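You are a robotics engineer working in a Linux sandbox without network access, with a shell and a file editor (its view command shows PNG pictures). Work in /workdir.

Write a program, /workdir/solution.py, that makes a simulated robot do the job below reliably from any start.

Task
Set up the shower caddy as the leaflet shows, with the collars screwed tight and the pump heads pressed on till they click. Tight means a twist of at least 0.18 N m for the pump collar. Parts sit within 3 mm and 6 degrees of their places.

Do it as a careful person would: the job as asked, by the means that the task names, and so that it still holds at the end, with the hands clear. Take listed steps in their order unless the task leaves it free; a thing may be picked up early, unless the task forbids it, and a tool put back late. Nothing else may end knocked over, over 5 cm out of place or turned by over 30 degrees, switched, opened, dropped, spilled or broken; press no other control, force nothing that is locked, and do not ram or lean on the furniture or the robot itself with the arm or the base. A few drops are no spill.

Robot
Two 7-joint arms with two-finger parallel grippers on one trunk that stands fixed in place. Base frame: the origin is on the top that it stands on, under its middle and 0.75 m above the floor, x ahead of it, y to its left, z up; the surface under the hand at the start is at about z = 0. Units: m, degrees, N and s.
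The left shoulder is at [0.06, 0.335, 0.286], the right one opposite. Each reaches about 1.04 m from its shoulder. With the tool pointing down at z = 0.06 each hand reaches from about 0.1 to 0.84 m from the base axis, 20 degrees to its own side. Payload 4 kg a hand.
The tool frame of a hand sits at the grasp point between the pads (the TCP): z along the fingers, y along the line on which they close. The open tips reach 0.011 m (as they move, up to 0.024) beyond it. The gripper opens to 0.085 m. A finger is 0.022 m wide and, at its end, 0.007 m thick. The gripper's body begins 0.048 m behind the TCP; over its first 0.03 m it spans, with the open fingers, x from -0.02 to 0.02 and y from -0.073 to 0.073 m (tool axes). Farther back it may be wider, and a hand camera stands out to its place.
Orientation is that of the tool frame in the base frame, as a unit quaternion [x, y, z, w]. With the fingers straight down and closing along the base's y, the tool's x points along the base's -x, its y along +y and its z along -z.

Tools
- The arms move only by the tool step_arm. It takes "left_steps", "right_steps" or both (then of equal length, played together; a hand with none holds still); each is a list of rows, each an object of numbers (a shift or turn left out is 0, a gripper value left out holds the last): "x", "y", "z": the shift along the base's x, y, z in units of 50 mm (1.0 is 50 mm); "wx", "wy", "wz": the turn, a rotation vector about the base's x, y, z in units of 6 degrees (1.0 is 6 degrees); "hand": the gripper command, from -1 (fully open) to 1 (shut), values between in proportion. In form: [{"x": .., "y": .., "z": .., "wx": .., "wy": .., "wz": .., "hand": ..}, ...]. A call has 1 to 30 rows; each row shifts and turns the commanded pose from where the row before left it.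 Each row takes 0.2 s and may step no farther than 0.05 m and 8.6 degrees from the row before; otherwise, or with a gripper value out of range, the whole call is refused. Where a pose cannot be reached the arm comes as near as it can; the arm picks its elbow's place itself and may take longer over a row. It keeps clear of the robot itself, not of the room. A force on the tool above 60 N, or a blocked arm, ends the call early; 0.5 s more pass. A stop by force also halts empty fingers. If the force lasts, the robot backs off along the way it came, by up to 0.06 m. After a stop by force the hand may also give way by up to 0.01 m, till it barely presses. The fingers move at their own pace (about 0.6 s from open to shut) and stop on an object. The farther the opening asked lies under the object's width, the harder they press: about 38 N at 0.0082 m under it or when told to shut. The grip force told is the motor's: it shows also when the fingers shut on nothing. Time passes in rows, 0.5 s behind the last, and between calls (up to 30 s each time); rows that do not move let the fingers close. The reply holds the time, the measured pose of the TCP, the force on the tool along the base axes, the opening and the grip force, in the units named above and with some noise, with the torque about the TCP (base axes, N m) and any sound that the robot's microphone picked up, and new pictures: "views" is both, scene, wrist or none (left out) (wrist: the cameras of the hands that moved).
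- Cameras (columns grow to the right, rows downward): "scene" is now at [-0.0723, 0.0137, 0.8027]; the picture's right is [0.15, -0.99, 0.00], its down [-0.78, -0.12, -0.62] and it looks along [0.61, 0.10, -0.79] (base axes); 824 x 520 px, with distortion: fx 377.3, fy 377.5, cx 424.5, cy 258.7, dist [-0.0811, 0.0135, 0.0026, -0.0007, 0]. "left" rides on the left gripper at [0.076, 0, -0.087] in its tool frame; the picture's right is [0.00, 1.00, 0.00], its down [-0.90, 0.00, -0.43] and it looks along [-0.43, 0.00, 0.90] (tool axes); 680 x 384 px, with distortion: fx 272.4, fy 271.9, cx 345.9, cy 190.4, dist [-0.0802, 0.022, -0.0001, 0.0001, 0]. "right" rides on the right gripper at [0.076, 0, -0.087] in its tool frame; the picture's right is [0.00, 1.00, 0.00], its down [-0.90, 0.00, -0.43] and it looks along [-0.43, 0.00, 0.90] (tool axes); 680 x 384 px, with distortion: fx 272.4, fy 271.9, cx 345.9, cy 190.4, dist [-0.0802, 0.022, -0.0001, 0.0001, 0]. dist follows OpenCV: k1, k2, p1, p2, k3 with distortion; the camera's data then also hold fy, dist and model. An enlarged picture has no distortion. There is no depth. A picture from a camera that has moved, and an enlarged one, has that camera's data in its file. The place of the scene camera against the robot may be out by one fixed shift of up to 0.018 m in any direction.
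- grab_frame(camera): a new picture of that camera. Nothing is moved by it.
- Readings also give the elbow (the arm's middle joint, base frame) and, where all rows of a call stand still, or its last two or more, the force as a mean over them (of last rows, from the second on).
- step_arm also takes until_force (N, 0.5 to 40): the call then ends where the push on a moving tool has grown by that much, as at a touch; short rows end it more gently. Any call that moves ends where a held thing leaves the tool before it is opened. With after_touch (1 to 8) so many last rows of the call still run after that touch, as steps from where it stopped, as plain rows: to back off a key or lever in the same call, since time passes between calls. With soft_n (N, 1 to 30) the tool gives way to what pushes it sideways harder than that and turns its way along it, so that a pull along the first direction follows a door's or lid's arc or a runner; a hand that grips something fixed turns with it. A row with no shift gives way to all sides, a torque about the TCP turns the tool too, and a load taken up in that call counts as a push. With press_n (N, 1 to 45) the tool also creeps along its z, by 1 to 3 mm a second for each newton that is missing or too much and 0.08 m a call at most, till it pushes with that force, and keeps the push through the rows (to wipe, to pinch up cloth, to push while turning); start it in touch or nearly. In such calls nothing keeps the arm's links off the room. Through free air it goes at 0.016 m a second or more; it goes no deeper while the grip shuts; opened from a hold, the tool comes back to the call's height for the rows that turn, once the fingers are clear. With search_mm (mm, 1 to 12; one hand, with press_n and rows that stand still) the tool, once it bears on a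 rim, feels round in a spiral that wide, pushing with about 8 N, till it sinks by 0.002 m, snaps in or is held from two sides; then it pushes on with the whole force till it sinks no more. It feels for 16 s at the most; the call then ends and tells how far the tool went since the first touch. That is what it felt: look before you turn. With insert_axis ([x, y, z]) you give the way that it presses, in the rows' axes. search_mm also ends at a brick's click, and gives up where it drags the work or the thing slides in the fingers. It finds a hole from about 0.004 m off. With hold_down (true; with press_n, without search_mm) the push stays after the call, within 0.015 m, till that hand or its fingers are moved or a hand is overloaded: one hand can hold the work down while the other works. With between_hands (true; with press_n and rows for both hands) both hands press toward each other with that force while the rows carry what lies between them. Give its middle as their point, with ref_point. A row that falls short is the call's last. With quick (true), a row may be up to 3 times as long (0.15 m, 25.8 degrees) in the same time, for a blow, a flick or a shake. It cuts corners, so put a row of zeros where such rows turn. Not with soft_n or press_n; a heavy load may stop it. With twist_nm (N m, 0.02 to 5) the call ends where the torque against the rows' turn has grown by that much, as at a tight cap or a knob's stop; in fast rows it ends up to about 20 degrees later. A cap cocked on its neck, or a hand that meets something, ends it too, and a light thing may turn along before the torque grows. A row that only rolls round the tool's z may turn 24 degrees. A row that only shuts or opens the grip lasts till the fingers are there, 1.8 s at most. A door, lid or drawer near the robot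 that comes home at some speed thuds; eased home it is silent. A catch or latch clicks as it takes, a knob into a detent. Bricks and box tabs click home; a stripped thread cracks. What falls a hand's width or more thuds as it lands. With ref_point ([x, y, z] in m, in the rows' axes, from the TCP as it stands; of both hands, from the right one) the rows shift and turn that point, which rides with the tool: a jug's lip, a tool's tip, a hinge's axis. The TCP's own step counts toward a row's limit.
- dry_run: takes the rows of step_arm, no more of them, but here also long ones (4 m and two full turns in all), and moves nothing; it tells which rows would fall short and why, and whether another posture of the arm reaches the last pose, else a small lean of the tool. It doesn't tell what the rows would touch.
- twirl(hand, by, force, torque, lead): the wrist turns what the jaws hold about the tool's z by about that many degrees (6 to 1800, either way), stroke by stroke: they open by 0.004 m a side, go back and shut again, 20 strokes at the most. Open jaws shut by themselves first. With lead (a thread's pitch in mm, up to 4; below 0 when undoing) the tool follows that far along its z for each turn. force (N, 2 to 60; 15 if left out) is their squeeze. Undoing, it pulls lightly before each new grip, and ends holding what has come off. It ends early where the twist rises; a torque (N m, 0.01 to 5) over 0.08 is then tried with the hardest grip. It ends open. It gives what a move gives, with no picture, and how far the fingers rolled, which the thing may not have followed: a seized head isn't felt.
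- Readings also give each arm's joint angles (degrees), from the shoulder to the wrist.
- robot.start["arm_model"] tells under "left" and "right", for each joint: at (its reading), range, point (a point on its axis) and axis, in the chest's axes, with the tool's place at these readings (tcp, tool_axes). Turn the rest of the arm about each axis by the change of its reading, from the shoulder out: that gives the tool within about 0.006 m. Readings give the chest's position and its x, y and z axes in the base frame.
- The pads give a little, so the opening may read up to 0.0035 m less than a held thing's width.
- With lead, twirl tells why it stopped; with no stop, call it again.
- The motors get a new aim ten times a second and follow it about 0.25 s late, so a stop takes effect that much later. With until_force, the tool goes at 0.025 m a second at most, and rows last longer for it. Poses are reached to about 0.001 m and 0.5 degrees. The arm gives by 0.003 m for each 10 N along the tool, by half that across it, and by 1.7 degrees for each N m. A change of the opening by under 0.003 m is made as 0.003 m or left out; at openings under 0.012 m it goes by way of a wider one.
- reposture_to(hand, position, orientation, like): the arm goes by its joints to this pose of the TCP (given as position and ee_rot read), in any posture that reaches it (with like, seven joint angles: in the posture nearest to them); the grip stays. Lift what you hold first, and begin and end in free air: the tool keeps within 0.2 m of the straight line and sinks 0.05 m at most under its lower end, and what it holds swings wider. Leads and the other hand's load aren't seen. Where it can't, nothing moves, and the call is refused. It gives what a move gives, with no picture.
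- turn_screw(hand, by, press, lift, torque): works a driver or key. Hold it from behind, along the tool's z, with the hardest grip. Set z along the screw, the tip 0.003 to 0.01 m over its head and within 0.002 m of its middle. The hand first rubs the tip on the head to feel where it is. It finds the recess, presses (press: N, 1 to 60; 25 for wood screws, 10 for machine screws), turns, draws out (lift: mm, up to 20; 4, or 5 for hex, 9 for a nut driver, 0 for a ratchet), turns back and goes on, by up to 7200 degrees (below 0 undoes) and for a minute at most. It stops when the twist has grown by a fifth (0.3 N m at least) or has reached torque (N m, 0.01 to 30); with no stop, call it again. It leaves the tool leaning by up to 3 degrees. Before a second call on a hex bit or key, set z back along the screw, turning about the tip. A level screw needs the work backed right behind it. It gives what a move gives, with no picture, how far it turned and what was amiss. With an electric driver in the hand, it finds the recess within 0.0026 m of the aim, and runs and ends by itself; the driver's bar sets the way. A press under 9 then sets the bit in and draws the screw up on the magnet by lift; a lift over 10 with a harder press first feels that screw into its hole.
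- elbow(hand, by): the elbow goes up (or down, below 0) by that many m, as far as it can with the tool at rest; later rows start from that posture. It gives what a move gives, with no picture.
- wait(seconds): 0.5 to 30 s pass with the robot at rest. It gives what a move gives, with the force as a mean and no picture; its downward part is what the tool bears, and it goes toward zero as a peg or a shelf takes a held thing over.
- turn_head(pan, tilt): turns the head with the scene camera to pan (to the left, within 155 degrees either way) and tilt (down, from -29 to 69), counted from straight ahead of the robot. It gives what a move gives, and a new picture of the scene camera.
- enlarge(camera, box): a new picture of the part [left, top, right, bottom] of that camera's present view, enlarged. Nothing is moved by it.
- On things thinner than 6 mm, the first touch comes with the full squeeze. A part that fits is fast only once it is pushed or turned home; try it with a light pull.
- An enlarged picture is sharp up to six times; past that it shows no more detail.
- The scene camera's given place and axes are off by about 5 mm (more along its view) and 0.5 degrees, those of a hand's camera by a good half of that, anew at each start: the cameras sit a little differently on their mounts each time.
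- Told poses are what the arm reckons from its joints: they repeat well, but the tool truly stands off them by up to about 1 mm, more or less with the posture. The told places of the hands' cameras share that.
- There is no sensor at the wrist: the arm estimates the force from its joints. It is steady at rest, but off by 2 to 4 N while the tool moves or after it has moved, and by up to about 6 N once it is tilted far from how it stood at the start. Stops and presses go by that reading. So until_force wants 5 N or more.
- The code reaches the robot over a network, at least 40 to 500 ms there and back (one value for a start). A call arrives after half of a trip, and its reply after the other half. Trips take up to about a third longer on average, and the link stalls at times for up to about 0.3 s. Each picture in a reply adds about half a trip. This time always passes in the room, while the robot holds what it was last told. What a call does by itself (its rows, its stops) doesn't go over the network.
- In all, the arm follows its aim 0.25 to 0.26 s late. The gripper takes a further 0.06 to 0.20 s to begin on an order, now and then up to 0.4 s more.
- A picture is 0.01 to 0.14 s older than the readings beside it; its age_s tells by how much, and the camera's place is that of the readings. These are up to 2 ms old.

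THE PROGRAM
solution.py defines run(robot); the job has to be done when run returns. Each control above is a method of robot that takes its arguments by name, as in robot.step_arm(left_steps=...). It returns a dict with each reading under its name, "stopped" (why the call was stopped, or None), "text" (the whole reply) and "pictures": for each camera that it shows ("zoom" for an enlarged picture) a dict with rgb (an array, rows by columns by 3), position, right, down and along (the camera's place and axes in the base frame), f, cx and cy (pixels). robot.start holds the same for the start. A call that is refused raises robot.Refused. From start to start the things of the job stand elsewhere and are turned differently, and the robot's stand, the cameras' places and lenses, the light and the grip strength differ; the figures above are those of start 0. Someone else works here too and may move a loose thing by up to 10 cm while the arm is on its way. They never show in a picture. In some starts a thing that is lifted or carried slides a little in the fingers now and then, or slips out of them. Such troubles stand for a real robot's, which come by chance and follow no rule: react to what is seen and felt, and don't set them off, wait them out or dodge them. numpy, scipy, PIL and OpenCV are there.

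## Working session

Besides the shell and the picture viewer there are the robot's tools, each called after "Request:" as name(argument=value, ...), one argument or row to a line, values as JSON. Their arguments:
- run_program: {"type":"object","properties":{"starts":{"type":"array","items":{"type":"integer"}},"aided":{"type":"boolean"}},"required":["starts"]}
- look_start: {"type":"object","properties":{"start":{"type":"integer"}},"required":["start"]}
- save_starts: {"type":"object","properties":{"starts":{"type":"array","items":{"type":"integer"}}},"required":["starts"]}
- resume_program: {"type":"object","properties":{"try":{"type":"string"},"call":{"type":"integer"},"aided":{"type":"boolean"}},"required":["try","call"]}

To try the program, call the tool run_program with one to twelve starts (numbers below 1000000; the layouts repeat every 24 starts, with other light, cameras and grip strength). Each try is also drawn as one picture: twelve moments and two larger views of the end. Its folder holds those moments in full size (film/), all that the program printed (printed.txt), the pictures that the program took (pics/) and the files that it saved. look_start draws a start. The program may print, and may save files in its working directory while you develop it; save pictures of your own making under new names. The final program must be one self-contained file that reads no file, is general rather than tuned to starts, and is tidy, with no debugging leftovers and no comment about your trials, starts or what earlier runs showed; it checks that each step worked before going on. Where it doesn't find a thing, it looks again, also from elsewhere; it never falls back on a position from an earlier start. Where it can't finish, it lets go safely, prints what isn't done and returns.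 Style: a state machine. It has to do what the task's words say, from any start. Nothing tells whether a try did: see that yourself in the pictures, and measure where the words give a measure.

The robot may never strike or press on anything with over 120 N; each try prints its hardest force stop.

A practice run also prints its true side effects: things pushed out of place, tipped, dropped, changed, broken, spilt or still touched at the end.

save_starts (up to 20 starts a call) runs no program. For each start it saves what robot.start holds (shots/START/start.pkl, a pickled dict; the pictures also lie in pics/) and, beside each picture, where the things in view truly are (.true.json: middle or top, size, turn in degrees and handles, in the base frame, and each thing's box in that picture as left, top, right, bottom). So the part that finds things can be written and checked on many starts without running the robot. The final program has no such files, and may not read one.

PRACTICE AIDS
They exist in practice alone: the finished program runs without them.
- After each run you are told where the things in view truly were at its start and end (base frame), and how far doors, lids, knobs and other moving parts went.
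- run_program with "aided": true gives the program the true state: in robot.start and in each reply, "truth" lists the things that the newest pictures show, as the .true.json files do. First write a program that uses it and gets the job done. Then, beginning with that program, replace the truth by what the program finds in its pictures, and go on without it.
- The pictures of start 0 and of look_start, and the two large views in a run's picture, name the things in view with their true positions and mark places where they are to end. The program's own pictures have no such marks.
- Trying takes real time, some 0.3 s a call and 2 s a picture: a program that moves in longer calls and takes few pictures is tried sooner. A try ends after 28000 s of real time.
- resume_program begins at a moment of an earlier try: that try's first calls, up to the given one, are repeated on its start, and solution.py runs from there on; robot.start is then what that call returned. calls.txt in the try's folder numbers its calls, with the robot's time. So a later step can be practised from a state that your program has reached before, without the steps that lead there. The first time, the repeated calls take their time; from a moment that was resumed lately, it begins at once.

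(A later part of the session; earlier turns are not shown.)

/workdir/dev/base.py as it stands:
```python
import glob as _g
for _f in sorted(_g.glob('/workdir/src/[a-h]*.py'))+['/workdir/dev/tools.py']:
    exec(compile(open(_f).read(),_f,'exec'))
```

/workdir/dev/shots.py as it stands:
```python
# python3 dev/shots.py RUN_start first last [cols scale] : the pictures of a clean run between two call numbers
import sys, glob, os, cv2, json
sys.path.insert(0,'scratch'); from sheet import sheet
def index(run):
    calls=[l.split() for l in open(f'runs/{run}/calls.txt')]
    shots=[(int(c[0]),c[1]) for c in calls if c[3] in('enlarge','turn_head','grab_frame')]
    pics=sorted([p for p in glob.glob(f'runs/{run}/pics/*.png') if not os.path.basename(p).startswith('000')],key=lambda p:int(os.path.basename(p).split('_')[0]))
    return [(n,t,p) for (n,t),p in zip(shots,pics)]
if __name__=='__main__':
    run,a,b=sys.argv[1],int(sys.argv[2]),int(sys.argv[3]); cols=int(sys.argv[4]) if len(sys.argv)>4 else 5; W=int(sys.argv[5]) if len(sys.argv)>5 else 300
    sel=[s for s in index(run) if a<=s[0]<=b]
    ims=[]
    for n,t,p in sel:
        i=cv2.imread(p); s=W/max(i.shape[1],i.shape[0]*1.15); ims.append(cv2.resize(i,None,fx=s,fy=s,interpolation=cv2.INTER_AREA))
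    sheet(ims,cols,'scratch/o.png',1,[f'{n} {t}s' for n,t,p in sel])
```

View /workdir/runs/045_start131/film.png

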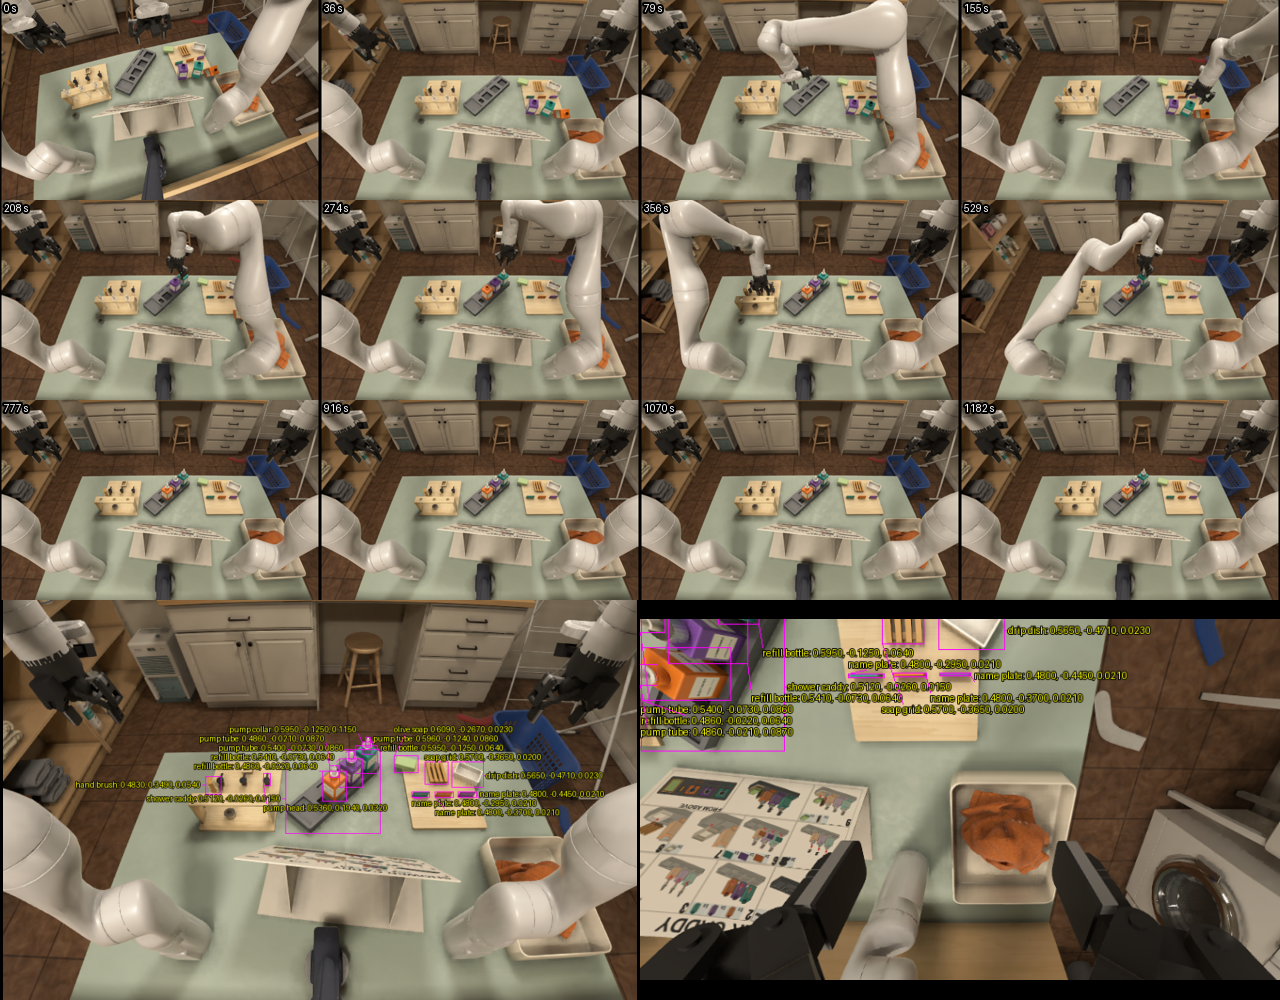

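```bash
cd /workdir && python3 dev/shots.py 045_start131 250 285 4 380; python3 dev/rebuild.py 045_start131; grep -n "^def drags" -A62 src/f_planning.py
```

```text
caddy [512.4, -26.3, 0.0] y136.9 t0.0 False
rack [405.2, 270.3, -0.0] y0.0 t0.0 False
tray [481.2, -370.0, 0.0] y0.0 t0.0 False
leaflet [291.7, -53.9, 0.0] y-6.5 t0.0 False
orange bottle [366.8, -443.1, 12.7] y-84.3 t28.9 True
head [530.2, 345.4, 21.9] y0.0 t0.0 True
head [530.2, 270.4, 21.9] y0.0 t0.0 True
head [530.2, 195.4, 21.9] y0.0 t0.0 True
465:def drags(part, kind, spaces, table):
466-    """Ways to slide a part that can't be taken to where it can, under the fingertips: arm, first and last pose."""
467-    cloud, middle = apply(part.pose, part.shape.cloud), part.middle
468-    top = np.r_[middle[:2], cloud[norm((cloud - middle)[:, :2]) < 0.016, 2].max()]
469-    yaws, leans = np.array(list(itertools.product(range(0, 360, 4), (-55, -45, -35, -20, 0, 20, 35, 45, 55))), float).T
470-    tools = backed(frame(top + 5 * MM * Z, turn(Z, yaws) @ DOWN @ turn(Y, leans)), tip_reach(SHUT) - 5 * MM)
471-    tools = shifted(tools, 6 * MM * np.sign(leans)[:, None] * tools[:, :3, 0])  # the pads' lower corners bear
472-    tools = {arm: tools[[space.room(tool[None], SHUT) > 1 for tool in tools]] for arm, space in spaces.items()}
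473-    shifts = np.concatenate([length * yawed(16)[:, :3, 0] for length in (0.025, 0.045, 0.08)])
474-    order = norm((middle + shifts)[:, :2] - (0.45, 0)) + 0.8 * norm(shifts) + RANDOM.uniform(0, 0.01, len(shifts))
475-    cloud[:, 2] = np.maximum(cloud[:, 2], cloud[:, 2].min() + 5 * MM)
476-    for enough, shift, (arm, space) in itertools.product((10, 1), shifts[np.argsort(order)], spaces.items()):
477-        way = np.linspace(0, 1, 6)[:, None] * shift
478-        gaps = space.gaps(frame(way), cloud)
479-        if gaps.min() < min(gaps[0].min() - MM, 3 * MM) or table.inset(middle + shift) < part.shape.radius:
480-            continue
481-        cost = sum(posture_cost(space.kinematics, raised(shifted(tools[arm], end), by))
482-                   for end in way[::5] for by in (0, 0.025))
483-        fitting = [tool for tool in tools[arm][np.argsort(cost)[:min(np.isfinite(cost).sum(), 40)]]
484-                   if space.room(shifted(tool, way[:0:-1]), SHUT) > 1]
485-        takes = kind.takes(space, shifted(part.pose, shift))
486-        if fitting and sum(bool(takes.best(index)) for index in np.argsort(takes.bounds.min(1))[:120]) >= enough:
487-            for tool in fitting[:12]:
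488-                if plan_route(space + part.solids, arm.tool, arm.joints, raised(tool, 0.025), SHUT):
489-                    yield arm, tool, shifted(tool, shift)
490-
491-
492-def viewpoints(arm, space, hiders, middle, probes, distance, slants, taken=(), variety=0.0):
493-    """Tool poses for a look at some points, best first, with their costs. taken: camera poses of earlier looks."""
494-    angles = np.array(list(itertools.product(range(0, 360, 20), slants, range(0, 360, 60))), float)
495-    rotations = turn(Z, angles[:, 0]) @ turn(Y, 180 - angles[:, 1]) @ turn(Z, angles[:, 2])
496-    cameras = frame(middle - distance * rotations[..., 2], rotations @ turn(X, -8))
497-    tools = cameras @ inverse(arm.mount)
498-    cost = posture_cost(arm.kinematics, tools) + norm(tools[:, :3, 3] - arm.tool[:3, 3])
499-    cost += np.abs(arm.kinematics.solve(tools)[0][:, 6] - arm.joints[6]) / 200
500-    cost += 30 * np.maximum(0.2 - np.minimum(tools[:, 0, 3], arm.kinematics.wrist(tools)[:, 0]), 0)
501-    for pose in taken:
502-        cost += 4 * np.exp(-(angle_between(middle - cameras[:, :3, 3], middle - pose[:3, 3]) / 25) ** 2)
503-        cost += variety * np.exp(-(angle_between(cameras[:, :3, 0], pose[:3, 0]) / 70) ** 2)
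504-    cost += np.repeat([8 * hiders.hide(eye, probes).mean() for eye in cameras[::6, :3, 3]], 6)
505-    points, needs = hand_points(arm.opening, coarse=True)
506-    for i in np.argsort(cost)[:np.isfinite(cost).sum()]:
507-        if min((space.gaps(tools[i, None], points) - needs).min(), space.arm_gaps(tools[i, None])[0]) > 0.012:
508-            yield cost[i], arm, tools[i]
```

View /workdir/scratch/o.png

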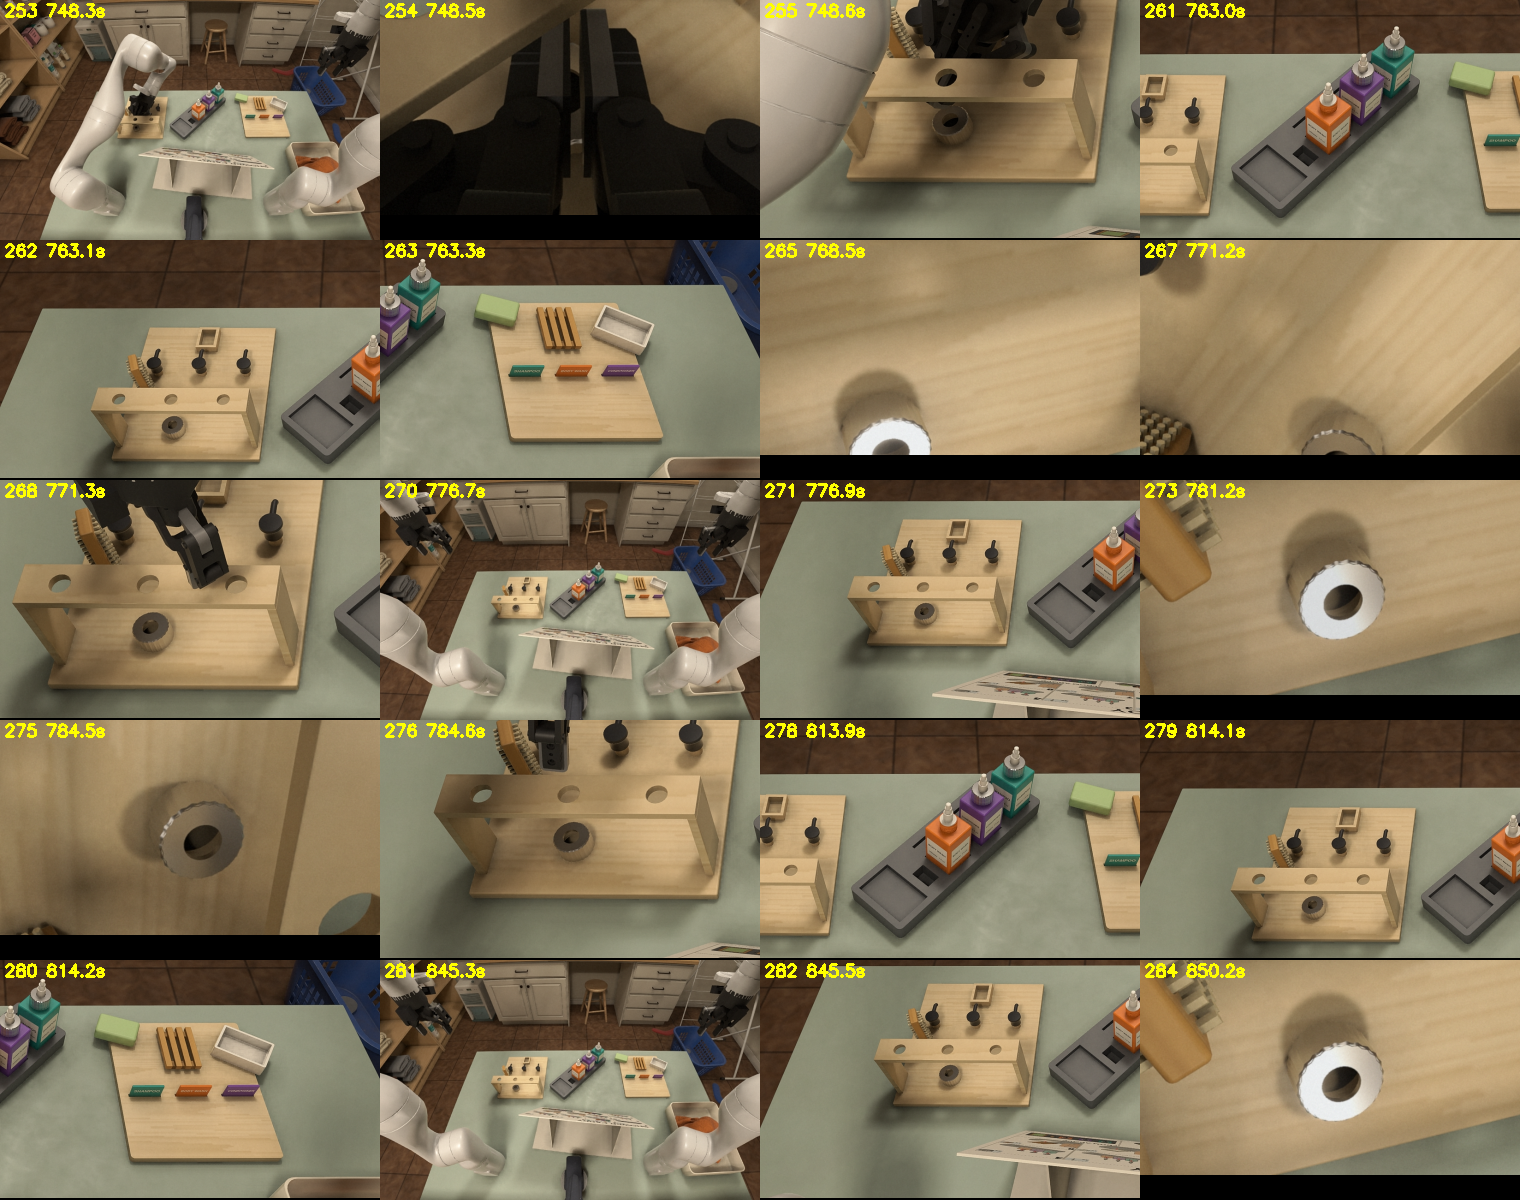

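```bash
cd /workdir && (python3 dev/rebuild.py 045_start127 > scratch/a.txt &) ; python3 dev/rebuild.py 045_start128; cat scratch/a.txt; grep -n "twirl\|turn_head\|reposture" runs/045_start127/calls.txt | cut -d: -f2 | awk '{printf "%s@%s:%s ", $1,$2,substr($4,1,5)}'; echo; echo; grep -n "twirl\|turn_head\|reposture" runs/045_start128/calls.txt | cut -d: -f2 | awk '{printf "%s@%s:%s ", $1,$2,substr($4,1,5)}'
```

```text
caddy [527.8, -37.5, -0.1] y88.9 t0.0 False
rack [404.6, 270.3, 0.0] y0.0 t0.0 False
tray [480.5, -369.9, 0.0] y-0.0 t0.0 False
leaflet [316.5, -54.3, 0.0] y-8.5 t0.0 False
orange bottle [406.9, -492.5, 9.9] y44.9 t16.8 True
head [529.6, 345.3, 22.0] y-0.0 t0.0 True
head [529.6, 270.3, 22.0] y-0.0 t0.0 True
head [529.6, 195.3, 22.0] y-0.0 t0.0 True
caddy [483.5, -64.1, -0.1] y-38.1 t0.0 False
rack [402.9, 274.5, -0.0] y-2.0 t0.0 False
tray [480.9, -369.5, -0.0] y0.0 t0.0 False
leaflet [298.0, 47.1, 0.0] y0.7 t0.0 False
orange bottle [367.1, -466.7, 12.0] y-162.2 t0.0 True
head [530.4, 345.2, 22.0] y-2.0 t0.0 True
head [527.8, 270.2, 22.0] y-2.0 t0.0 True
head [525.2, 195.3, 22.0] y-2.0 t0.0 True
3@17.8:repos 4@25.2:repos 5@26.7:turn_ 56@180.1:turn_ 78@226.4:turn_ 103@287.6:turn_ 128@349.5:turn_ 149@390.3:turn_ 169@433.1:turn_ 189@479.2:turn_ 208@562.8:twirl 211@606.1:twirl 220@686.2:turn_ 237@723.9:turn_ 252@789.4:turn_ 267@820.8:turn_ 297@901.0:repos 322@1013.0:twirl 325@1056.6:twirl 336@1165.2:turn_ 364@1240.8:repos 373@1319.3:twirl 376@1362.5:twirl 384@1383.0:turn_ 410@1430.9:turn_ 437@1479.5:turn_ 462@1526.3:turn_ 485@1589.2:turn_ 509@1639.9:turn_ 533@1688.0:turn_ 553@1721.5:turn_ 575@1763.6:turn_ 605@1846.8:repos 607@1851.3:turn_ 

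3@17.4:repos 4@24.3:repos 5@25.7:turn_ 54@166.7:turn_ 75@224.8:turn_ 128@357.6:repos 157@430.0:repos 167@449.9:turn_ 186@489.9:repos 188@493.8:turn_ 207@529.8:turn_ 227@567.4:turn_ 246@604.0:turn_ 266@643.8:turn_ 285@735.2:twirl 288@778.0:twirl 296@794.1:turn_ 315@877.5:twirl 318@929.5:twirl 326@944.5:turn_ 345@1026.7:twirl 348@1078.9:twirl 356@1091.2:turn_ 387@1148.6:turn_ 415@1195.4:turn_ 442@1246.9:turn_ 464@1285.1:turn_ 484@1319.5:turn_ 508@1365.9:turn_ 530@1420.3:turn_ 553@1459.3:turn_ 577@1503.4:turn_ 
```

```bash
cd /workdir && sed -n 1,300p src/f_planning.py
```

```text
# ------------------------------------------------------------------ planning

LEANS = (0, 7, 13, 17, 21, 25, 33, 42, 51, 60, 70, 80, 90, 100, 110, 120, 130, 140, 152, 166, 180)
TIGHTEST = 0.6  # the least share of the room that each part of the hand should have
SHUT = 0.003  # the opening at which the fingertips serve as one


def yawed(count):
    return frame(rotation=turn(Z, np.arange(count) * 360 / count))


def backed(tools, by):
    return shifted(tools, -np.asarray(by)[..., None] * tools[..., :3, 2])


def raised(tools, by):
    return shifted(tools, np.asarray(by)[..., None] * Z)


def ringed(pose, radius):
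    """A pose and some more in a level ring round it."""
    return [pose, *shifted(pose, radius * yawed(8)[:, :3, 0])]


@dataclass
class Grip:
    """One way to hold a part."""
    tool: np.ndarray  # in the part's frame
    width: float
    cost: float
    depth: float = 0.0  # how far the fingers reach past the part's nearest point

    def measured(self, shape):
        cloud, tip = apply(inverse(self.tool), shape.cloud), tip_reach(self.width)
        return replace(self, depth=tip - cloud[np.abs(cloud[:, 0]) < 0.016, 2].min(initial=tip))


def grips(point, width, yaws, reach, spots, cost=0.0, axes=np.eye(3)):
    """Grips about a point (mm), leaning up to reach degrees; spots: (across, from the tip, cost) on the pad."""
    leans = sorted({wrapped(sign * lean) for lean in LEANS for sign in (-1, 1) if lean <= reach})
    return [Grip(frame(np.array(point) * MM, axes @ turn(Z, yaw) @ DOWN @ turn(Y, lean))
                 @ at(across, 0, inset - tip_reach(width * MM) / MM), width * MM, cost + extra + min(abs(lean), 90) / 60)
            for yaw, lean, (across, inset, extra) in itertools.product(yaws, leans, spots)]


@dataclass
class Kind:
    """How one kind of part is handled."""
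    name: str
    shape: Shape
    symmetries: np.ndarray
    grips: list  # those with which it may be put in its place
    pickups: list  # further ones, to take it as it lies and hand it over
    lift: float = 0.035  # straight up, to get it out of any holder
    wobble: float = 0.7  # degrees by which it may rock between the pads
    play: float = 4 * MM  # how far to the side it may seem to be in its seat; wide where the seat confines it

    def __post_init__(self):
        self.grips, self.pickups = self.fitting(self.grips), self.fitting(self.pickups)

    def fitting(self, candidates):
        """The grips in which only the pads touch the part."""
        body, kept = self.shape.hollow or self.shape.solids, []
        for grip in candidates:
            points, needs = hand_points(round(grip.width + MM, 3))
            near = points[:, 2] > -0.11
            if (body.distances(apply(grip.tool, points[near])).min(0) > 0.6 * needs[near] - 0.7 * MM).all():
                kept.append(grip.measured(self.shape))
        return kept

    def takes(self, space, pose):
        """The stations at which an arm could take such a part at a pose."""
        return Stations(space, self.grips + self.pickups, pose @ self.symmetries, self.lift, 0.018)

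    def sits(self, pose, seat):
        """Whether a part at this pose is in that seat, with room left for the error of the measurement."""
        axes = [2] if len(self.symmetries) > 4 else [0, 2]
        angles = angle_between((seat @ self.symmetries)[:, :3, axes].swapaxes(1, 2), pose[:3, axes].T)
        shift = apply(pose, self.shape.middle) - apply(seat, self.shape.middle)
        return norm(shift[:2]) < self.play and abs(shift[2]) < 2.6 * MM and angles.max(1).min() < 4.5


def corners(inset, cost, across=5.5):
    return [(-across, inset, cost), (across, inset, cost)]


def make_kinds():
    """The kinds of parts by name; bottles and plates have one for each colour."""
    low = [(0, 7, 0), (0, 4.5, 0.4), (0, 2.5, 0.9)] + corners(4, 0.7)
    thin = [(0, 4, 0), (0, 2.5, 0.6)] + corners(3, 0.5) + corners(1, 1.2)
    deep = [(0, 14, 0), (0, 4, 0.8), (0, -8, 2)]
    on_end = turn(X, 90)  # makes the fingers close along the part's z

    def either_way_up(shape):
        return np.concatenate([yawed(2), yawed(2) @ shape.upset])

    def along(make, places):
        return [grip for place in places for grip in make(place)]

    kinds = [
        Kind("tube", tube_shape(), yawed(24),
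             grips((0, 0, 12), 14, [0], 140, [(0, 8, 0), (0, 5, 0.3)] + corners(5, 0.6)),
             grips((0, 0, -19), 16.3, [0], 140, [(0, 5, 0)] + corners(3, 0.4))
             + along(lambda z: grips((0, 0, z), 5, [0], 140, [(0, 2, 0)] + corners(2, 0.4), 1), (-56, -80)), lift=0.115),
        Kind("collar", collar_shape(), yawed(24),
             grips((0, 0, 9.5), 33.6, [0], 180, low + corners(1, 1.5)),
             grips((0, 0, 9.2), 18.5, [0, 180], 0, [(0, 10, 0), (0, 0, 0.3), (0, -6, 0.6)], 1.5, on_end), lift=0.045),
        Kind("head", head_shape(), yawed(1),
             grips((0, 0, 17), 23.5, [0, 180], 100, [(0, 12, 0), (0, 7, 0.4), (0, 4, 1)])
             + grips((0, 0, 17), 23.5, [-25, 25, 155, 205], 42, [(0, 12, 0)] + corners(6, 1.5, 6.5), 0.5),
             grips((0, 0, 5), 19, [0, 180], 180, [(0, 4, 0)] + corners(3, 0.3))
             + grips((0, 0, 9.7), 19.4, [0, 180], 180, [(0, 6, 0), (0, 1, 0.4)] + corners(-2.5, 1), 0.5, on_end)
             + along(lambda roll: grips((19, 0, 15.8), 6, [0, 180], 51, corners(3, 0) + corners(1.5, 0.4), 1,
                                        turn(X, roll)), range(0, 360, 15)), wobble=6),
        Kind("dish", dish_shape(), yawed(2),
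             along(lambda y: grips((0, y, 17), 58, [90], 60, low, abs(y) / 25), (-25, -12, 0, 12, 25))
             + grips((0, 40.5, 16), 4, [0, 180], 51, low, 2.5),
             along(lambda y: grips((0, y, 6), 58, [90], 180, low[:2], 0.5), (-28, 0, 28))
             + grips((27, 0, 16), 4, [90, -90], 51, low[:2], 2)),
        Kind("grid", grid_shape(), yawed(2),
             along(lambda y: grips((0, y, 12.5), 57.7, [90], 60, thin, abs(y) / 25), (-25, -12, 0, 12, 25)),
             along(lambda y: grips((0, y, 10.5), 57.7, [90], 180, thin, 0.5), (-30, 0, 30))),
        Kind("soap", soap_shape(), either_way_up(soap_shape()),
             grips((0, 0, 11), 44, [90], 100, low) + grips((0, 0, 11), 70, [0], 100, low, 0.8),
             along(lambda y: grips((0, y, 11), 44, [90], 180, low[:1]), (-22, 22))
             + along(lambda y: grips((0, y, 11), 22, [0], 180, low[:1], 0.5, on_end), (-20, 0, 20)), play=2.6 * MM),
        Kind("brush", brush_shape(), either_way_up(brush_shape()),
             grips((0, 0, 74), 32, [0], 140, [(0, 10, 0), (0, 5, 0.4), (0, 0, 1)])
             + grips((0, 0, 45), 32, [0], 140, [(0, 4, 1)]),
             grips((0, 0, 62), 21, [90], 180, [(0, 4, 0)], 2), wobble=4),
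        Kind("leaflet", leaflet_shape(), yawed(1), [],
             along(lambda end: grips((-100, 210 * end, 1.25), 2.5, [0, 180], 51, [(0, 30, 0), (0, 22, 1)], 0,
                                     turn(X, -90 * end)), (-1, 1))),
    ]
    for colour in ORDER:
        kinds.append(Kind(
            colour + " bottle", bottle_shape(colour), yawed(4),
            along(lambda z: grips((0, 0, z), 50, [0], 140, deep, abs(z - 76) / 45), (84, 76, 62, 45, 20))
            + grips((0, 0, 105), 25.2, [0, 22, 45, 68], 100, [(0, 7, 0)] + corners(6, 0), 2), []))
        kinds.append(Kind(
            colour + " plate", plate_shape(colour), yawed(2),
            along(lambda z: grips((0, 0, z), 50, [90], 140, [(0, 7, 0), (0, 3.5, 0.6), (0, 1, 2)] + corners(6, 0.4)
                                  + corners(4, 1, 7.5), abs(z - 25) / 7), (18, 25, 31)),
            grips((0, 0, 30), 3.7, [0], 60, [(0, 3, 0)], 0.5) + grips((0, 0, 8), 50, [90], 180, [(0, 4, 0), (0, 1, 1)])
            + along(lambda z: grips((0, 0, z), 50, [90], 152, corners(1.5, 2, 8)), (8, 26))
            + grips((0, 0, 17), 34, [0, 180], 25, [(0, 1, 1)] + corners(0, 1.2), 0, on_end)))
    return {kind.name: kind for kind in kinds}


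class Space:
    """Clearance checks of one arm against fixed solids and the table."""

    def __init__(self, arm, solids):
        self.arm, self.kinematics, self.solids = arm, arm.kinematics, solids

    def __add__(self, solids):
        return Space(self.arm, self.solids + solids)

    def gaps(self, tools, points):
        """Distances from anything of points that ride with the tool, poses by points."""
        flat = apply(tools, points).reshape(-1, 3)
        gaps = flat[:, 2].copy()
        extents = np.einsum("nij,nj->ni", np.abs(self.solids.poses[:, :3, :3]), self.solids.halves) + 0.03
        lows, highs = self.solids.poses[:, :3, 3] - extents, self.solids.poses[:, :3, 3] + extents
        near = ((lows < flat.max(0)) & (highs > flat.min(0))).all(1)
        for group in (near & (highs[:, 2] < 0.09), near & (highs[:, 2] >= 0.09)):
            if group.any():
                close = ((flat > lows[group].min(0)) & (flat < highs[group].max(0))).all(1)
                gaps[close] = np.minimum(gaps[close], self.solids.only(group).distances(flat[close]).min(0))
        return gaps.reshape(len(tools), -1)

    def arm_gaps(self, tools, elbows=None):
        points = self.kinematics.link_points(tools, self.kinematics.elbows(tools) if elbows is None else elbows)
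        flat = points.reshape(-1, 3)
        gaps = np.minimum(self.solids.distances(flat).min(0, initial=1), flat[:, 2])
        return gaps.reshape(len(tools), -1).min(1) - 0.055

    def room(self, tools, opening):
        """The least room over the poses, as a share of what is needed; the first is tried alone, to fail fast."""
        points, needs = hand_points(round(opening, 3))
        room = (self.gaps(tools[:1], points) / needs).min()
        if room > TIGHTEST:
            room = min(room, (self.gaps(tools, points) / needs).min(), self.arm_gaps(tools[[0, -1]]).min() / 0.015)
        return room


def posture_cost(kinematics, tools):
    """Zero for easy poses, rising toward the joints' limits; inf beyond them."""
    joints, margin = kinematics.solve(tools)
    cost = np.exp(-np.maximum(margin, 0) / 8) + np.abs(joints[..., 6]) / 400 + 0.4 * np.exp(-(joints[..., 5] / 15) ** 2)
    return np.where(margin > 0, cost + np.maximum(angle_between(tools[..., :3, 2], -Z) - 20, 0) / 50, np.inf)


def crowding(room):
    return 2.5 * np.exp(1.8 * (TIGHTEST - room)) if room > TIGHTEST else np.inf


@dataclass(order=True)
class Station:
    """Where an arm takes or leaves a part."""
    cost: float
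    arm: Arm = field(compare=False)
    grip: Grip = field(compare=False)
    tool: np.ndarray = field(compare=False)
    opening: float = field(compare=False)  # to come or go with
    back: float = field(compare=False)  # the straight way along the fingers without the part
    rise: float = field(compare=False)  # the straight way up or down with it

    @property
    def clear(self):
        return backed(self.tool, self.back)

    @property
    def above(self):
        return raised(self.tool, self.rise)


@dataclass(order=True)
class Plan:
    """One arm's move of a part; after a hand-over, then is the other arm's. With no leave it is only picked up."""
    cost: float
    part: Thing = field(compare=False)
    grasp: np.ndarray = field(compare=False)  # the tool in the part's frame
    take: Station = field(compare=False)
    leave: Station = field(compare=False, default=None)
    then: "Plan" = field(compare=False, default=None)

    @property
    def arm(self):
        return self.take.arm

    @property
    def goal(self):
        return self.leave.tool @ inverse(self.grasp)


class Stations:
    """All the tool poses for some grips on a part at some poses, checked for room when they are asked for."""

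    def __init__(self, space, choices, poses, rise, margin):
        self.space, self.choices, self.rise = space, choices, rise
        self.tools = poses @ np.array([grip.tool for grip in choices])[:, None]
        self.backs = np.array([grip.depth + margin for grip in choices])
        self.bounds = sum(posture_cost(space.kinematics, tools) for tools in
                          (self.tools, backed(self.tools, self.backs[:, None]), raised(self.tools, rise))) / 3
        self.bounds += np.array([[grip.cost / 2] for grip in choices])
        self.best = functools.lru_cache(maxsize=None)(self.cheapest)

    def checked(self, index, variant):
        """The station for one grip and pose with the best opening, or None if there is no room."""
        space, grip, tool, back = self.space, self.choices[index], self.tools[index, variant], self.backs[index]
        shut = space.room(raised(tool, np.linspace(0, self.rise, 4)), grip.width)
        best, least = None, np.inf
        for extra, cost in ((0.016, 0), (0.009, 0.4), (0.005, 1.3)) if shut > TIGHTEST else ():
            opening = round(min(grip.width + extra, OPEN), 3)
            room = min(shut, space.room(backed(tool, back * np.linspace(0, 1, 5) ** 1.5), opening))
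            if cost + crowding(room) < least:
                best, least = opening, cost + crowding(room)
            if room > 0.9 * min(shut, 2):
                break
        if best is None:
            return None
        eye = (backed(tool, back / 2) @ space.arm.mount)[:3, 3]
        hidden = space.solids.hide(eye, dome(apply(tool, tip_reach(grip.width) * Z) + 0.005 * Z, 0.018)).mean()
        return Station(self.bounds[index, variant] + least + 1.5 * hidden, space.arm, grip, tool, best, back, self.rise)

    def cheapest(self, index):
        best = None
        for variant in np.argsort(self.bounds[index]):
            if self.bounds[index, variant] >= (best.cost - 0.25 if best else np.inf):
                break
            best = min(filter(None, (best, self.checked(index, variant))), default=None)
        return best

    def each_grip(self):
        return sorted(filter(None, map(self.best, range(len(self.choices)))))

    def each_pose(self):
        return sorted(filter(None, (self.checked(*where) for where in np.argwhere(np.isfinite(self.bounds)))))


def transfers(part, takes, leaves, whim=0.0, extra=0.0):
    """Plans for one arm to move a part between two sets of stations, cheapest first; whim varies the order."""
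    count = len(leaves.choices)
    extras = extra + whim * RANDOM.exponential(size=count)
    bounds = extras + takes.bounds[:count].min(1) + leaves.bounds.min(1)
    ready = []
    for index in np.argsort(bounds)[:np.isfinite(bounds).sum()]:
        while ready and ready[0].cost < bounds[index] + 0.4:
            yield heapq.heappop(ready)
        take = takes.best(index)
        leave = take and leaves.best(index)
        if leave:
            cost = extras[index] + take.cost + leave.cost
            heapq.heappush(ready, Plan(cost, part, inverse(part.pose) @ take.tool, take, leave))
    yield from sorted(ready)
```

```bash
cd /workdir && sed -n 300,464p src/f_planning.py; python3 dev/shots.py 045_start127 213 318 6 250
```

```text
def in_air(arm, grip, tool):
    """A station with nothing under the part, as for a hand-over."""
    return Station(0, arm, grip, tool, round(min(grip.width + 0.012, OPEN), 3), grip.depth + 0.025, 0)


def mutual_room(first, second):
    """The room that each of two hands on one part has, coming or going past the other, less 2 mm for errors."""
    rooms = []
    for one, other in ((first, second), (second, first)):
        solids = hand_shape(round(other.grip.width, 3)).solids.moved(other.tool)
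        for opening, by in ((one.grip.width, 0), (one.opening, 0), (one.opening, 0.015), (one.opening, one.back)):
            points, needs = hand_points(round(opening, 3))
            rooms.append(((solids.distances(apply(backed(one.tool, by), points)).min(0) - 2 * MM) / needs).min())
            if rooms[-1] < TIGHTEST:
                return 0
    return min(rooms)


def hand_overs(part, kind, takes, leaves, spaces, whim=0.0):
    """Plans in which one arm takes the part and the other puts it in its place."""
    symmetries = kind.symmetries[::max(len(kind.symmetries) // 8, 1)]
    grasps = np.reshape([symmetries @ leave.grip.tool for leave in leaves], (-1, 4, 4))
    leaves = [leave for leave in leaves for _ in symmetries]
    probes = np.array([apply(grasp, hand_probes(leave.grip.width)) for grasp, leave in zip(grasps, leaves)])
    pairs = []
    for take in takes if leaves else ():
        grasp = inverse(part.pose) @ take.tool
        solids = hand_shape(round(take.grip.width, 3)).solids.moved(grasp)
        gaps = solids.distances(probes.reshape(-1, 3)).min(0).reshape(len(probes), -1).min(1)
        pairs += [(take.cost + leaves[i].cost + 3 * np.exp(-gaps[i] / 0.008) + whim * RANDOM.exponential(),
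                   take, in_air(take.arm, take.grip, grasp), in_air(leaves[i].arm, leaves[i].grip, grasps[i]), leaves[i])
                  for i in np.argsort(-gaps)[:min((gaps > 0.005).sum(), 12)] if leaves[i].arm is not take.arm]
    for cost, take, give, receive, leave in sorted(pairs, key=lambda pair: pair[0])[:600]:
        if mutual_room(give, receive) > TIGHTEST:
            place = meeting_place(give, receive, spaces)
            if place is not None:
                then = Plan(cost, part, receive.tool, replace(receive, tool=place @ receive.tool), leave)
                yield Plan(cost, part, give.tool, take, replace(give, tool=place @ give.tool), then)


def meeting_place(give, receive, spaces):
    """A pose of the part in the air at which both arms hold it with ease, or None."""
    places = frame(RANDOM.uniform((0.3, -0.2, 0.18), (0.65, 0.2, 0.34), (2000, 3)),
                   Rotation.random(2000, RANDOM).as_matrix())
    cost = 2 * places[:, 2, 3] + sum(posture_cost(hand.arm.kinematics, places @ tool) / 2
                                     for hand in (give, receive) for tool in (hand.tool, hand.clear))
    for place in places[np.argsort(cost)[:min(np.isfinite(cost).sum(), 25)]]:
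        if all(spaces[one.arm].room(place @ np.array([one.tool, one.clear]), one.opening) > 2
               and Space(one.arm, other.arm.solids_at(place @ other.tool)).arm_gaps((place @ one.tool)[None]) > 0.04
               for one, other in ((give, receive), (receive, give))):
            return place
    return None


def resting_places(part, table, around):
    """Poses in which a part could be put down on free table: upright if it stands so, else the lowest first."""
    shape = part.shape
    grid = np.array(list(itertools.product(spaced(0.2, 0.8, 0.04), spaced(-0.6, 0.6, 0.04), [0.01])))
    room = np.minimum(around.distances(grid).min(0), table.inset(grid) - 0.05) - shape.radius
    cost = norm(grid - part.middle) + norm(grid - (0.42, 0, 0)) - 5 * np.minimum(room, 0.07)
    places = grid[np.argsort(cost + 9 * (room < 0.02))[:12:3]]
    rests = frame(rotation=ON_ANY_FACE) @ frame(-shape.middle)
    heights = -apply(rests, shape.hull)[..., 2].min(1)
    foot = shape.hull[shape.hull[:, 2] < shape.hull[:, 2].min() + MM]
    stands = np.ptp(foot[:, :2], axis=0).min() > 0.6 * heights[0]
    for i, place in itertools.product(np.argsort(heights - stands * (np.arange(len(rests)) == 0)), places):
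        yield frame(np.r_[place[:2], heights[i]]) @ yawed(12) @ rests[i]


def dense(start, end, extra_turns=0):
    """Close poses along a straight move."""
    length, angle = sweep(start, end, extra_turns, np.ones(1))[1]
    return sweep(start, end, extra_turns, np.linspace(0, 1, int(length / 0.014 + angle / 6) + 2))[0]


@dataclass
class Route:
    legs: list  # for each straight move, the poses of its rows
    joints: np.ndarray  # at its end


def plan_route(space, start, joints, goal, opening, load=np.zeros((0, 3)), tries=40):
    """A clear way between two poses, as low and direct as can be found; else None."""
    points, needs = hand_points(round(opening, 3), coarse=True)
    points, needs = np.vstack([points, load]), np.r_[needs, np.full(len(load), 2 * MM)]
    ends = np.array([start, goal])
    spare = np.minimum(np.minimum((space.gaps(ends, points) - needs).min(1), space.arm_gaps(ends)), 0.015)

    def leg(first, joints, last):
        change = difference(first, last)
        if norm(change) < 1e-4:
            return Route([], joints)
        plumb = norm(np.delete(change, 2)) < 1e-4
        for extra_turns in (0, -np.sign(joints[6]) * space.kinematics.side):
            tools = dense(first, last, extra_turns)
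            away = np.array([norm(apply(tools, points[::40]) - apply(end, points[::40])).mean(1) for end in ends])
            wanted = np.minimum((spare[:, None] - 2 * MM + 0.15 * away).min(0), 0 if plumb and not extra_turns else 0.015)
            if len(tools) > 80 or any(((space.gaps(tools[i:i + 8], points) - needs).min(1) < wanted[i:i + 8]).any()
                                      for i in range(0, len(tools), 8)):
                return None
            tracked = space.kinematics.track(joints, tools)
            if tracked:
                clear = (space.arm_gaps(tools, tracked[1]) > wanted).all()
                return Route([paced(first, last, extra_turns)], tracked[0]) if clear else None
        return None

    def up_to(pose, height):
        return raised(pose, max(height - pose[2, 3], 0))

    def wander(pose):
        """A random pose higher up, perhaps farther back, to the side, leaning less or turned."""
        back, aside, upright, turned = RANDOM.random(4) < (0.4, 0.5, 0.5, 0.3)
        shift = aside * RANDOM.normal(size=3) * (0.07, 0.07, 0) - back * RANDOM.uniform(0, 0.1) * pose[:3, 2]
        swing = np.radians(angle_between(pose[:3, 2], -Z)) * unit(np.cross(pose[:3, 2], -Z))
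        pose = nudged(pose, np.r_[shift, upright * RANDOM.uniform(0.2, 1.2) * swing]) @ at(yaw=turned * RANDOM.normal() * 70)
        return up_to(pose, min(pose[2, 3] + RANDOM.uniform(0, 0.22), 0.45))

    def joins(first, last):
        joints, margins = space.kinematics.solve(np.array([first, last]))
        return margins[1] > 0 and leg(first, joints[0], last)

    def detours():
        yield []
        for height in np.arange(min(start[2, 3], goal[2, 3]) + 0.02, 0.46, 0.03):
            yield [up_to(start, height), up_to(goal, height)]
        trees = [[start]], [[goal]]  # the clear chains of poses that lead away from each end
        for side in [0, 1] * tries:
            chain, far = (tree[RANDOM.integers(len(tree))] for tree in (trees[side], trees[1 - side]))
            via = wander(chain[-1])
            if len(chain) < 4 and joins(chain[-1], via):
                trees[side].append(chain + [via])
                if joins(far[-1], via):
                    yield (chain[1:] + [via] + far[:0:-1])[::1 - 2 * side]

    for vias in detours():
        stops, route = [start, *vias, goal], Route([], joints)
        for first, last in zip(stops, stops[1:]):
            more = leg(first, route.joints, last)
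            if more is None:
                break
            route = Route(route.legs + more.legs, more.joints)
        else:
            return route
    return None


def rehearse(plan, spaces, giver=Solids()):
    """Whether the arms get through the whole plan from where they are."""
    arm, take, leave, shape = plan.arm, plan.take, plan.leave, plan.part.shape
    space, joints = spaces[arm], arm.joints
    if not arm.load:
        crowded = space + giver + shape.solids.moved(take.tool @ inverse(plan.grasp))
        way = plan_route(crowded, arm.tool, joints, take.clear, take.opening)
        lifted = way and arm.kinematics.track(
            way.joints, np.concatenate([dense(take.clear, take.tool), dense(take.tool, take.above)]))
        if not lifted or not leave:
            return bool(lifted)
        joints = lifted[0]
    way = plan_route(space, take.above, joints, leave.above, take.grip.width, apply(inverse(plan.grasp), shape.cloud))
    done = way and arm.kinematics.track(
        way.joints, np.concatenate([dense(leave.above, leave.tool), dense(leave.tool, leave.clear)]))
    return bool(done) and (not plan.then or rehearse(plan.then, spaces, arm.solids_at(leave.tool)))
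```

View /workdir/scratch/o.png

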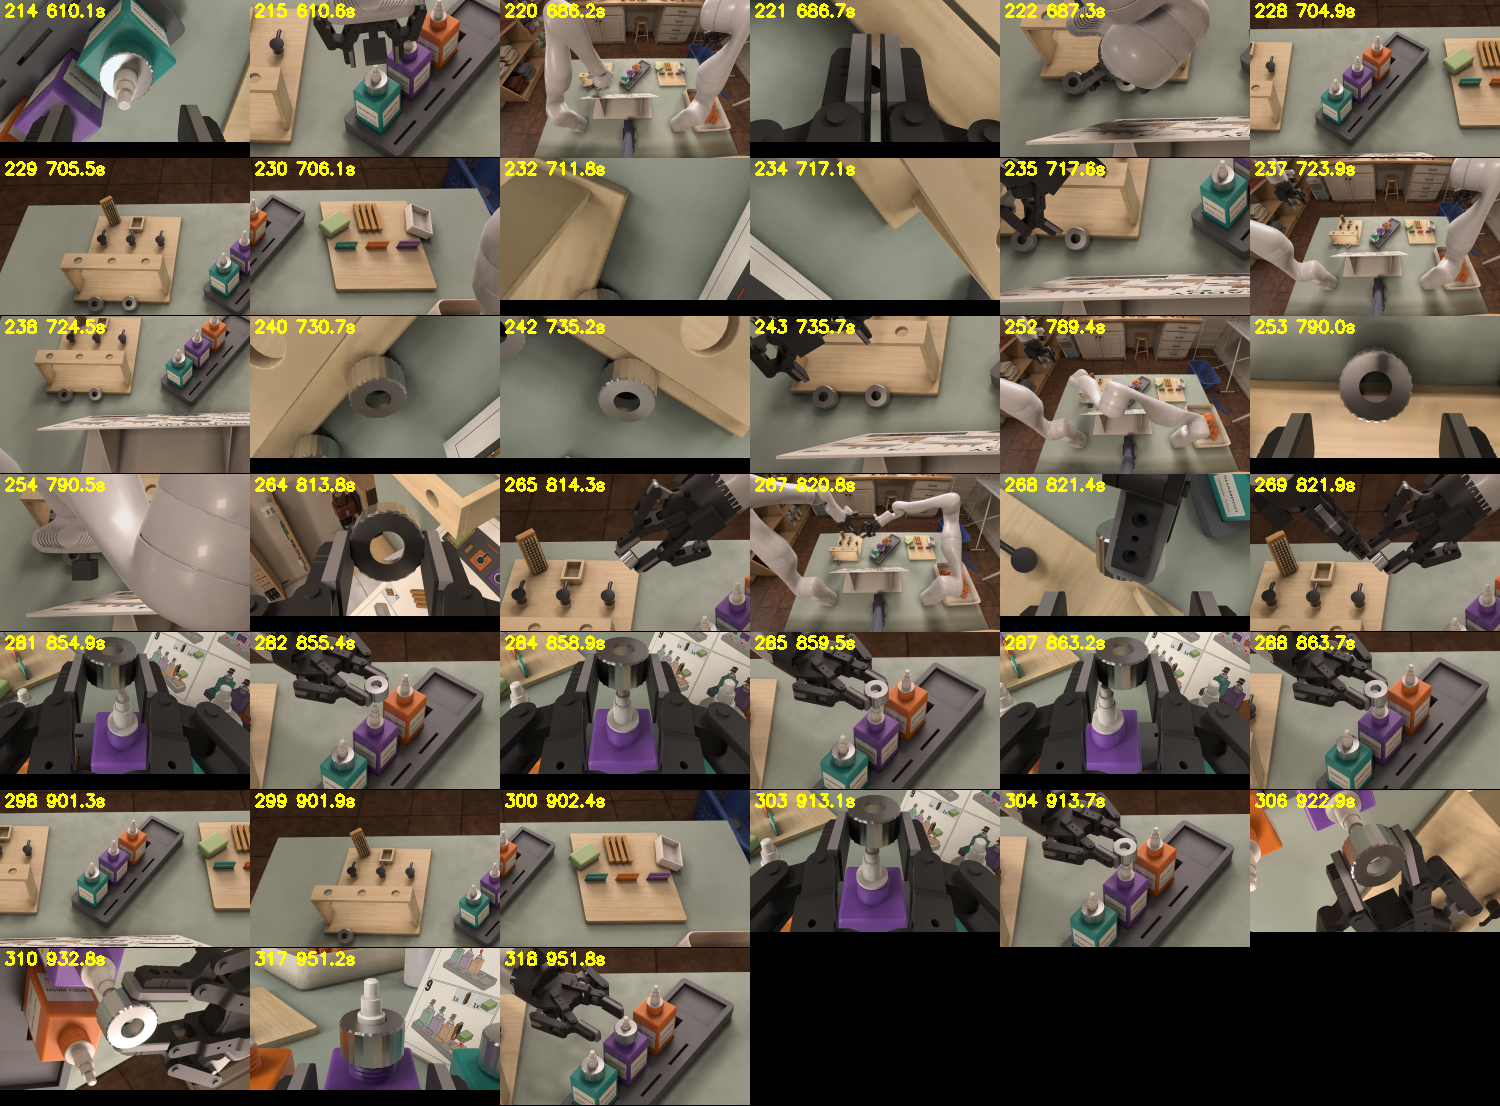

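```bash
cd /workdir && python3 dev/shots.py 045_start128 60 166 7 220; sed -n 74,100p runs/045_start128/calls.txt | awk '{printf "%s@%s:%s ", $1,$2,substr($4,1,5)}'
```

```text
74@223.5:step_ 75@224.8:turn_ 76@225.2:enlar 77@225.6:enlar 78@229.6:step_ 79@230.9:step_ 80@232.9:step_ 81@235.6:step_ 82@241.6:step_ 83@245.2:elbow 84@247.1:step_ 85@247.4:enlar 86@247.7:enlar 87@253.6:step_ 88@253.8:enlar 89@258.6:step_ 90@258.9:enlar 91@262.7:step_ 92@262.9:enlar 93@265.4:step_ 94@269.2:step_ 95@269.5:enlar 96@269.9:enlar 97@277.5:step_ 98@277.8:enlar 99@284.8:step_ 100@286.0:step_ 
```

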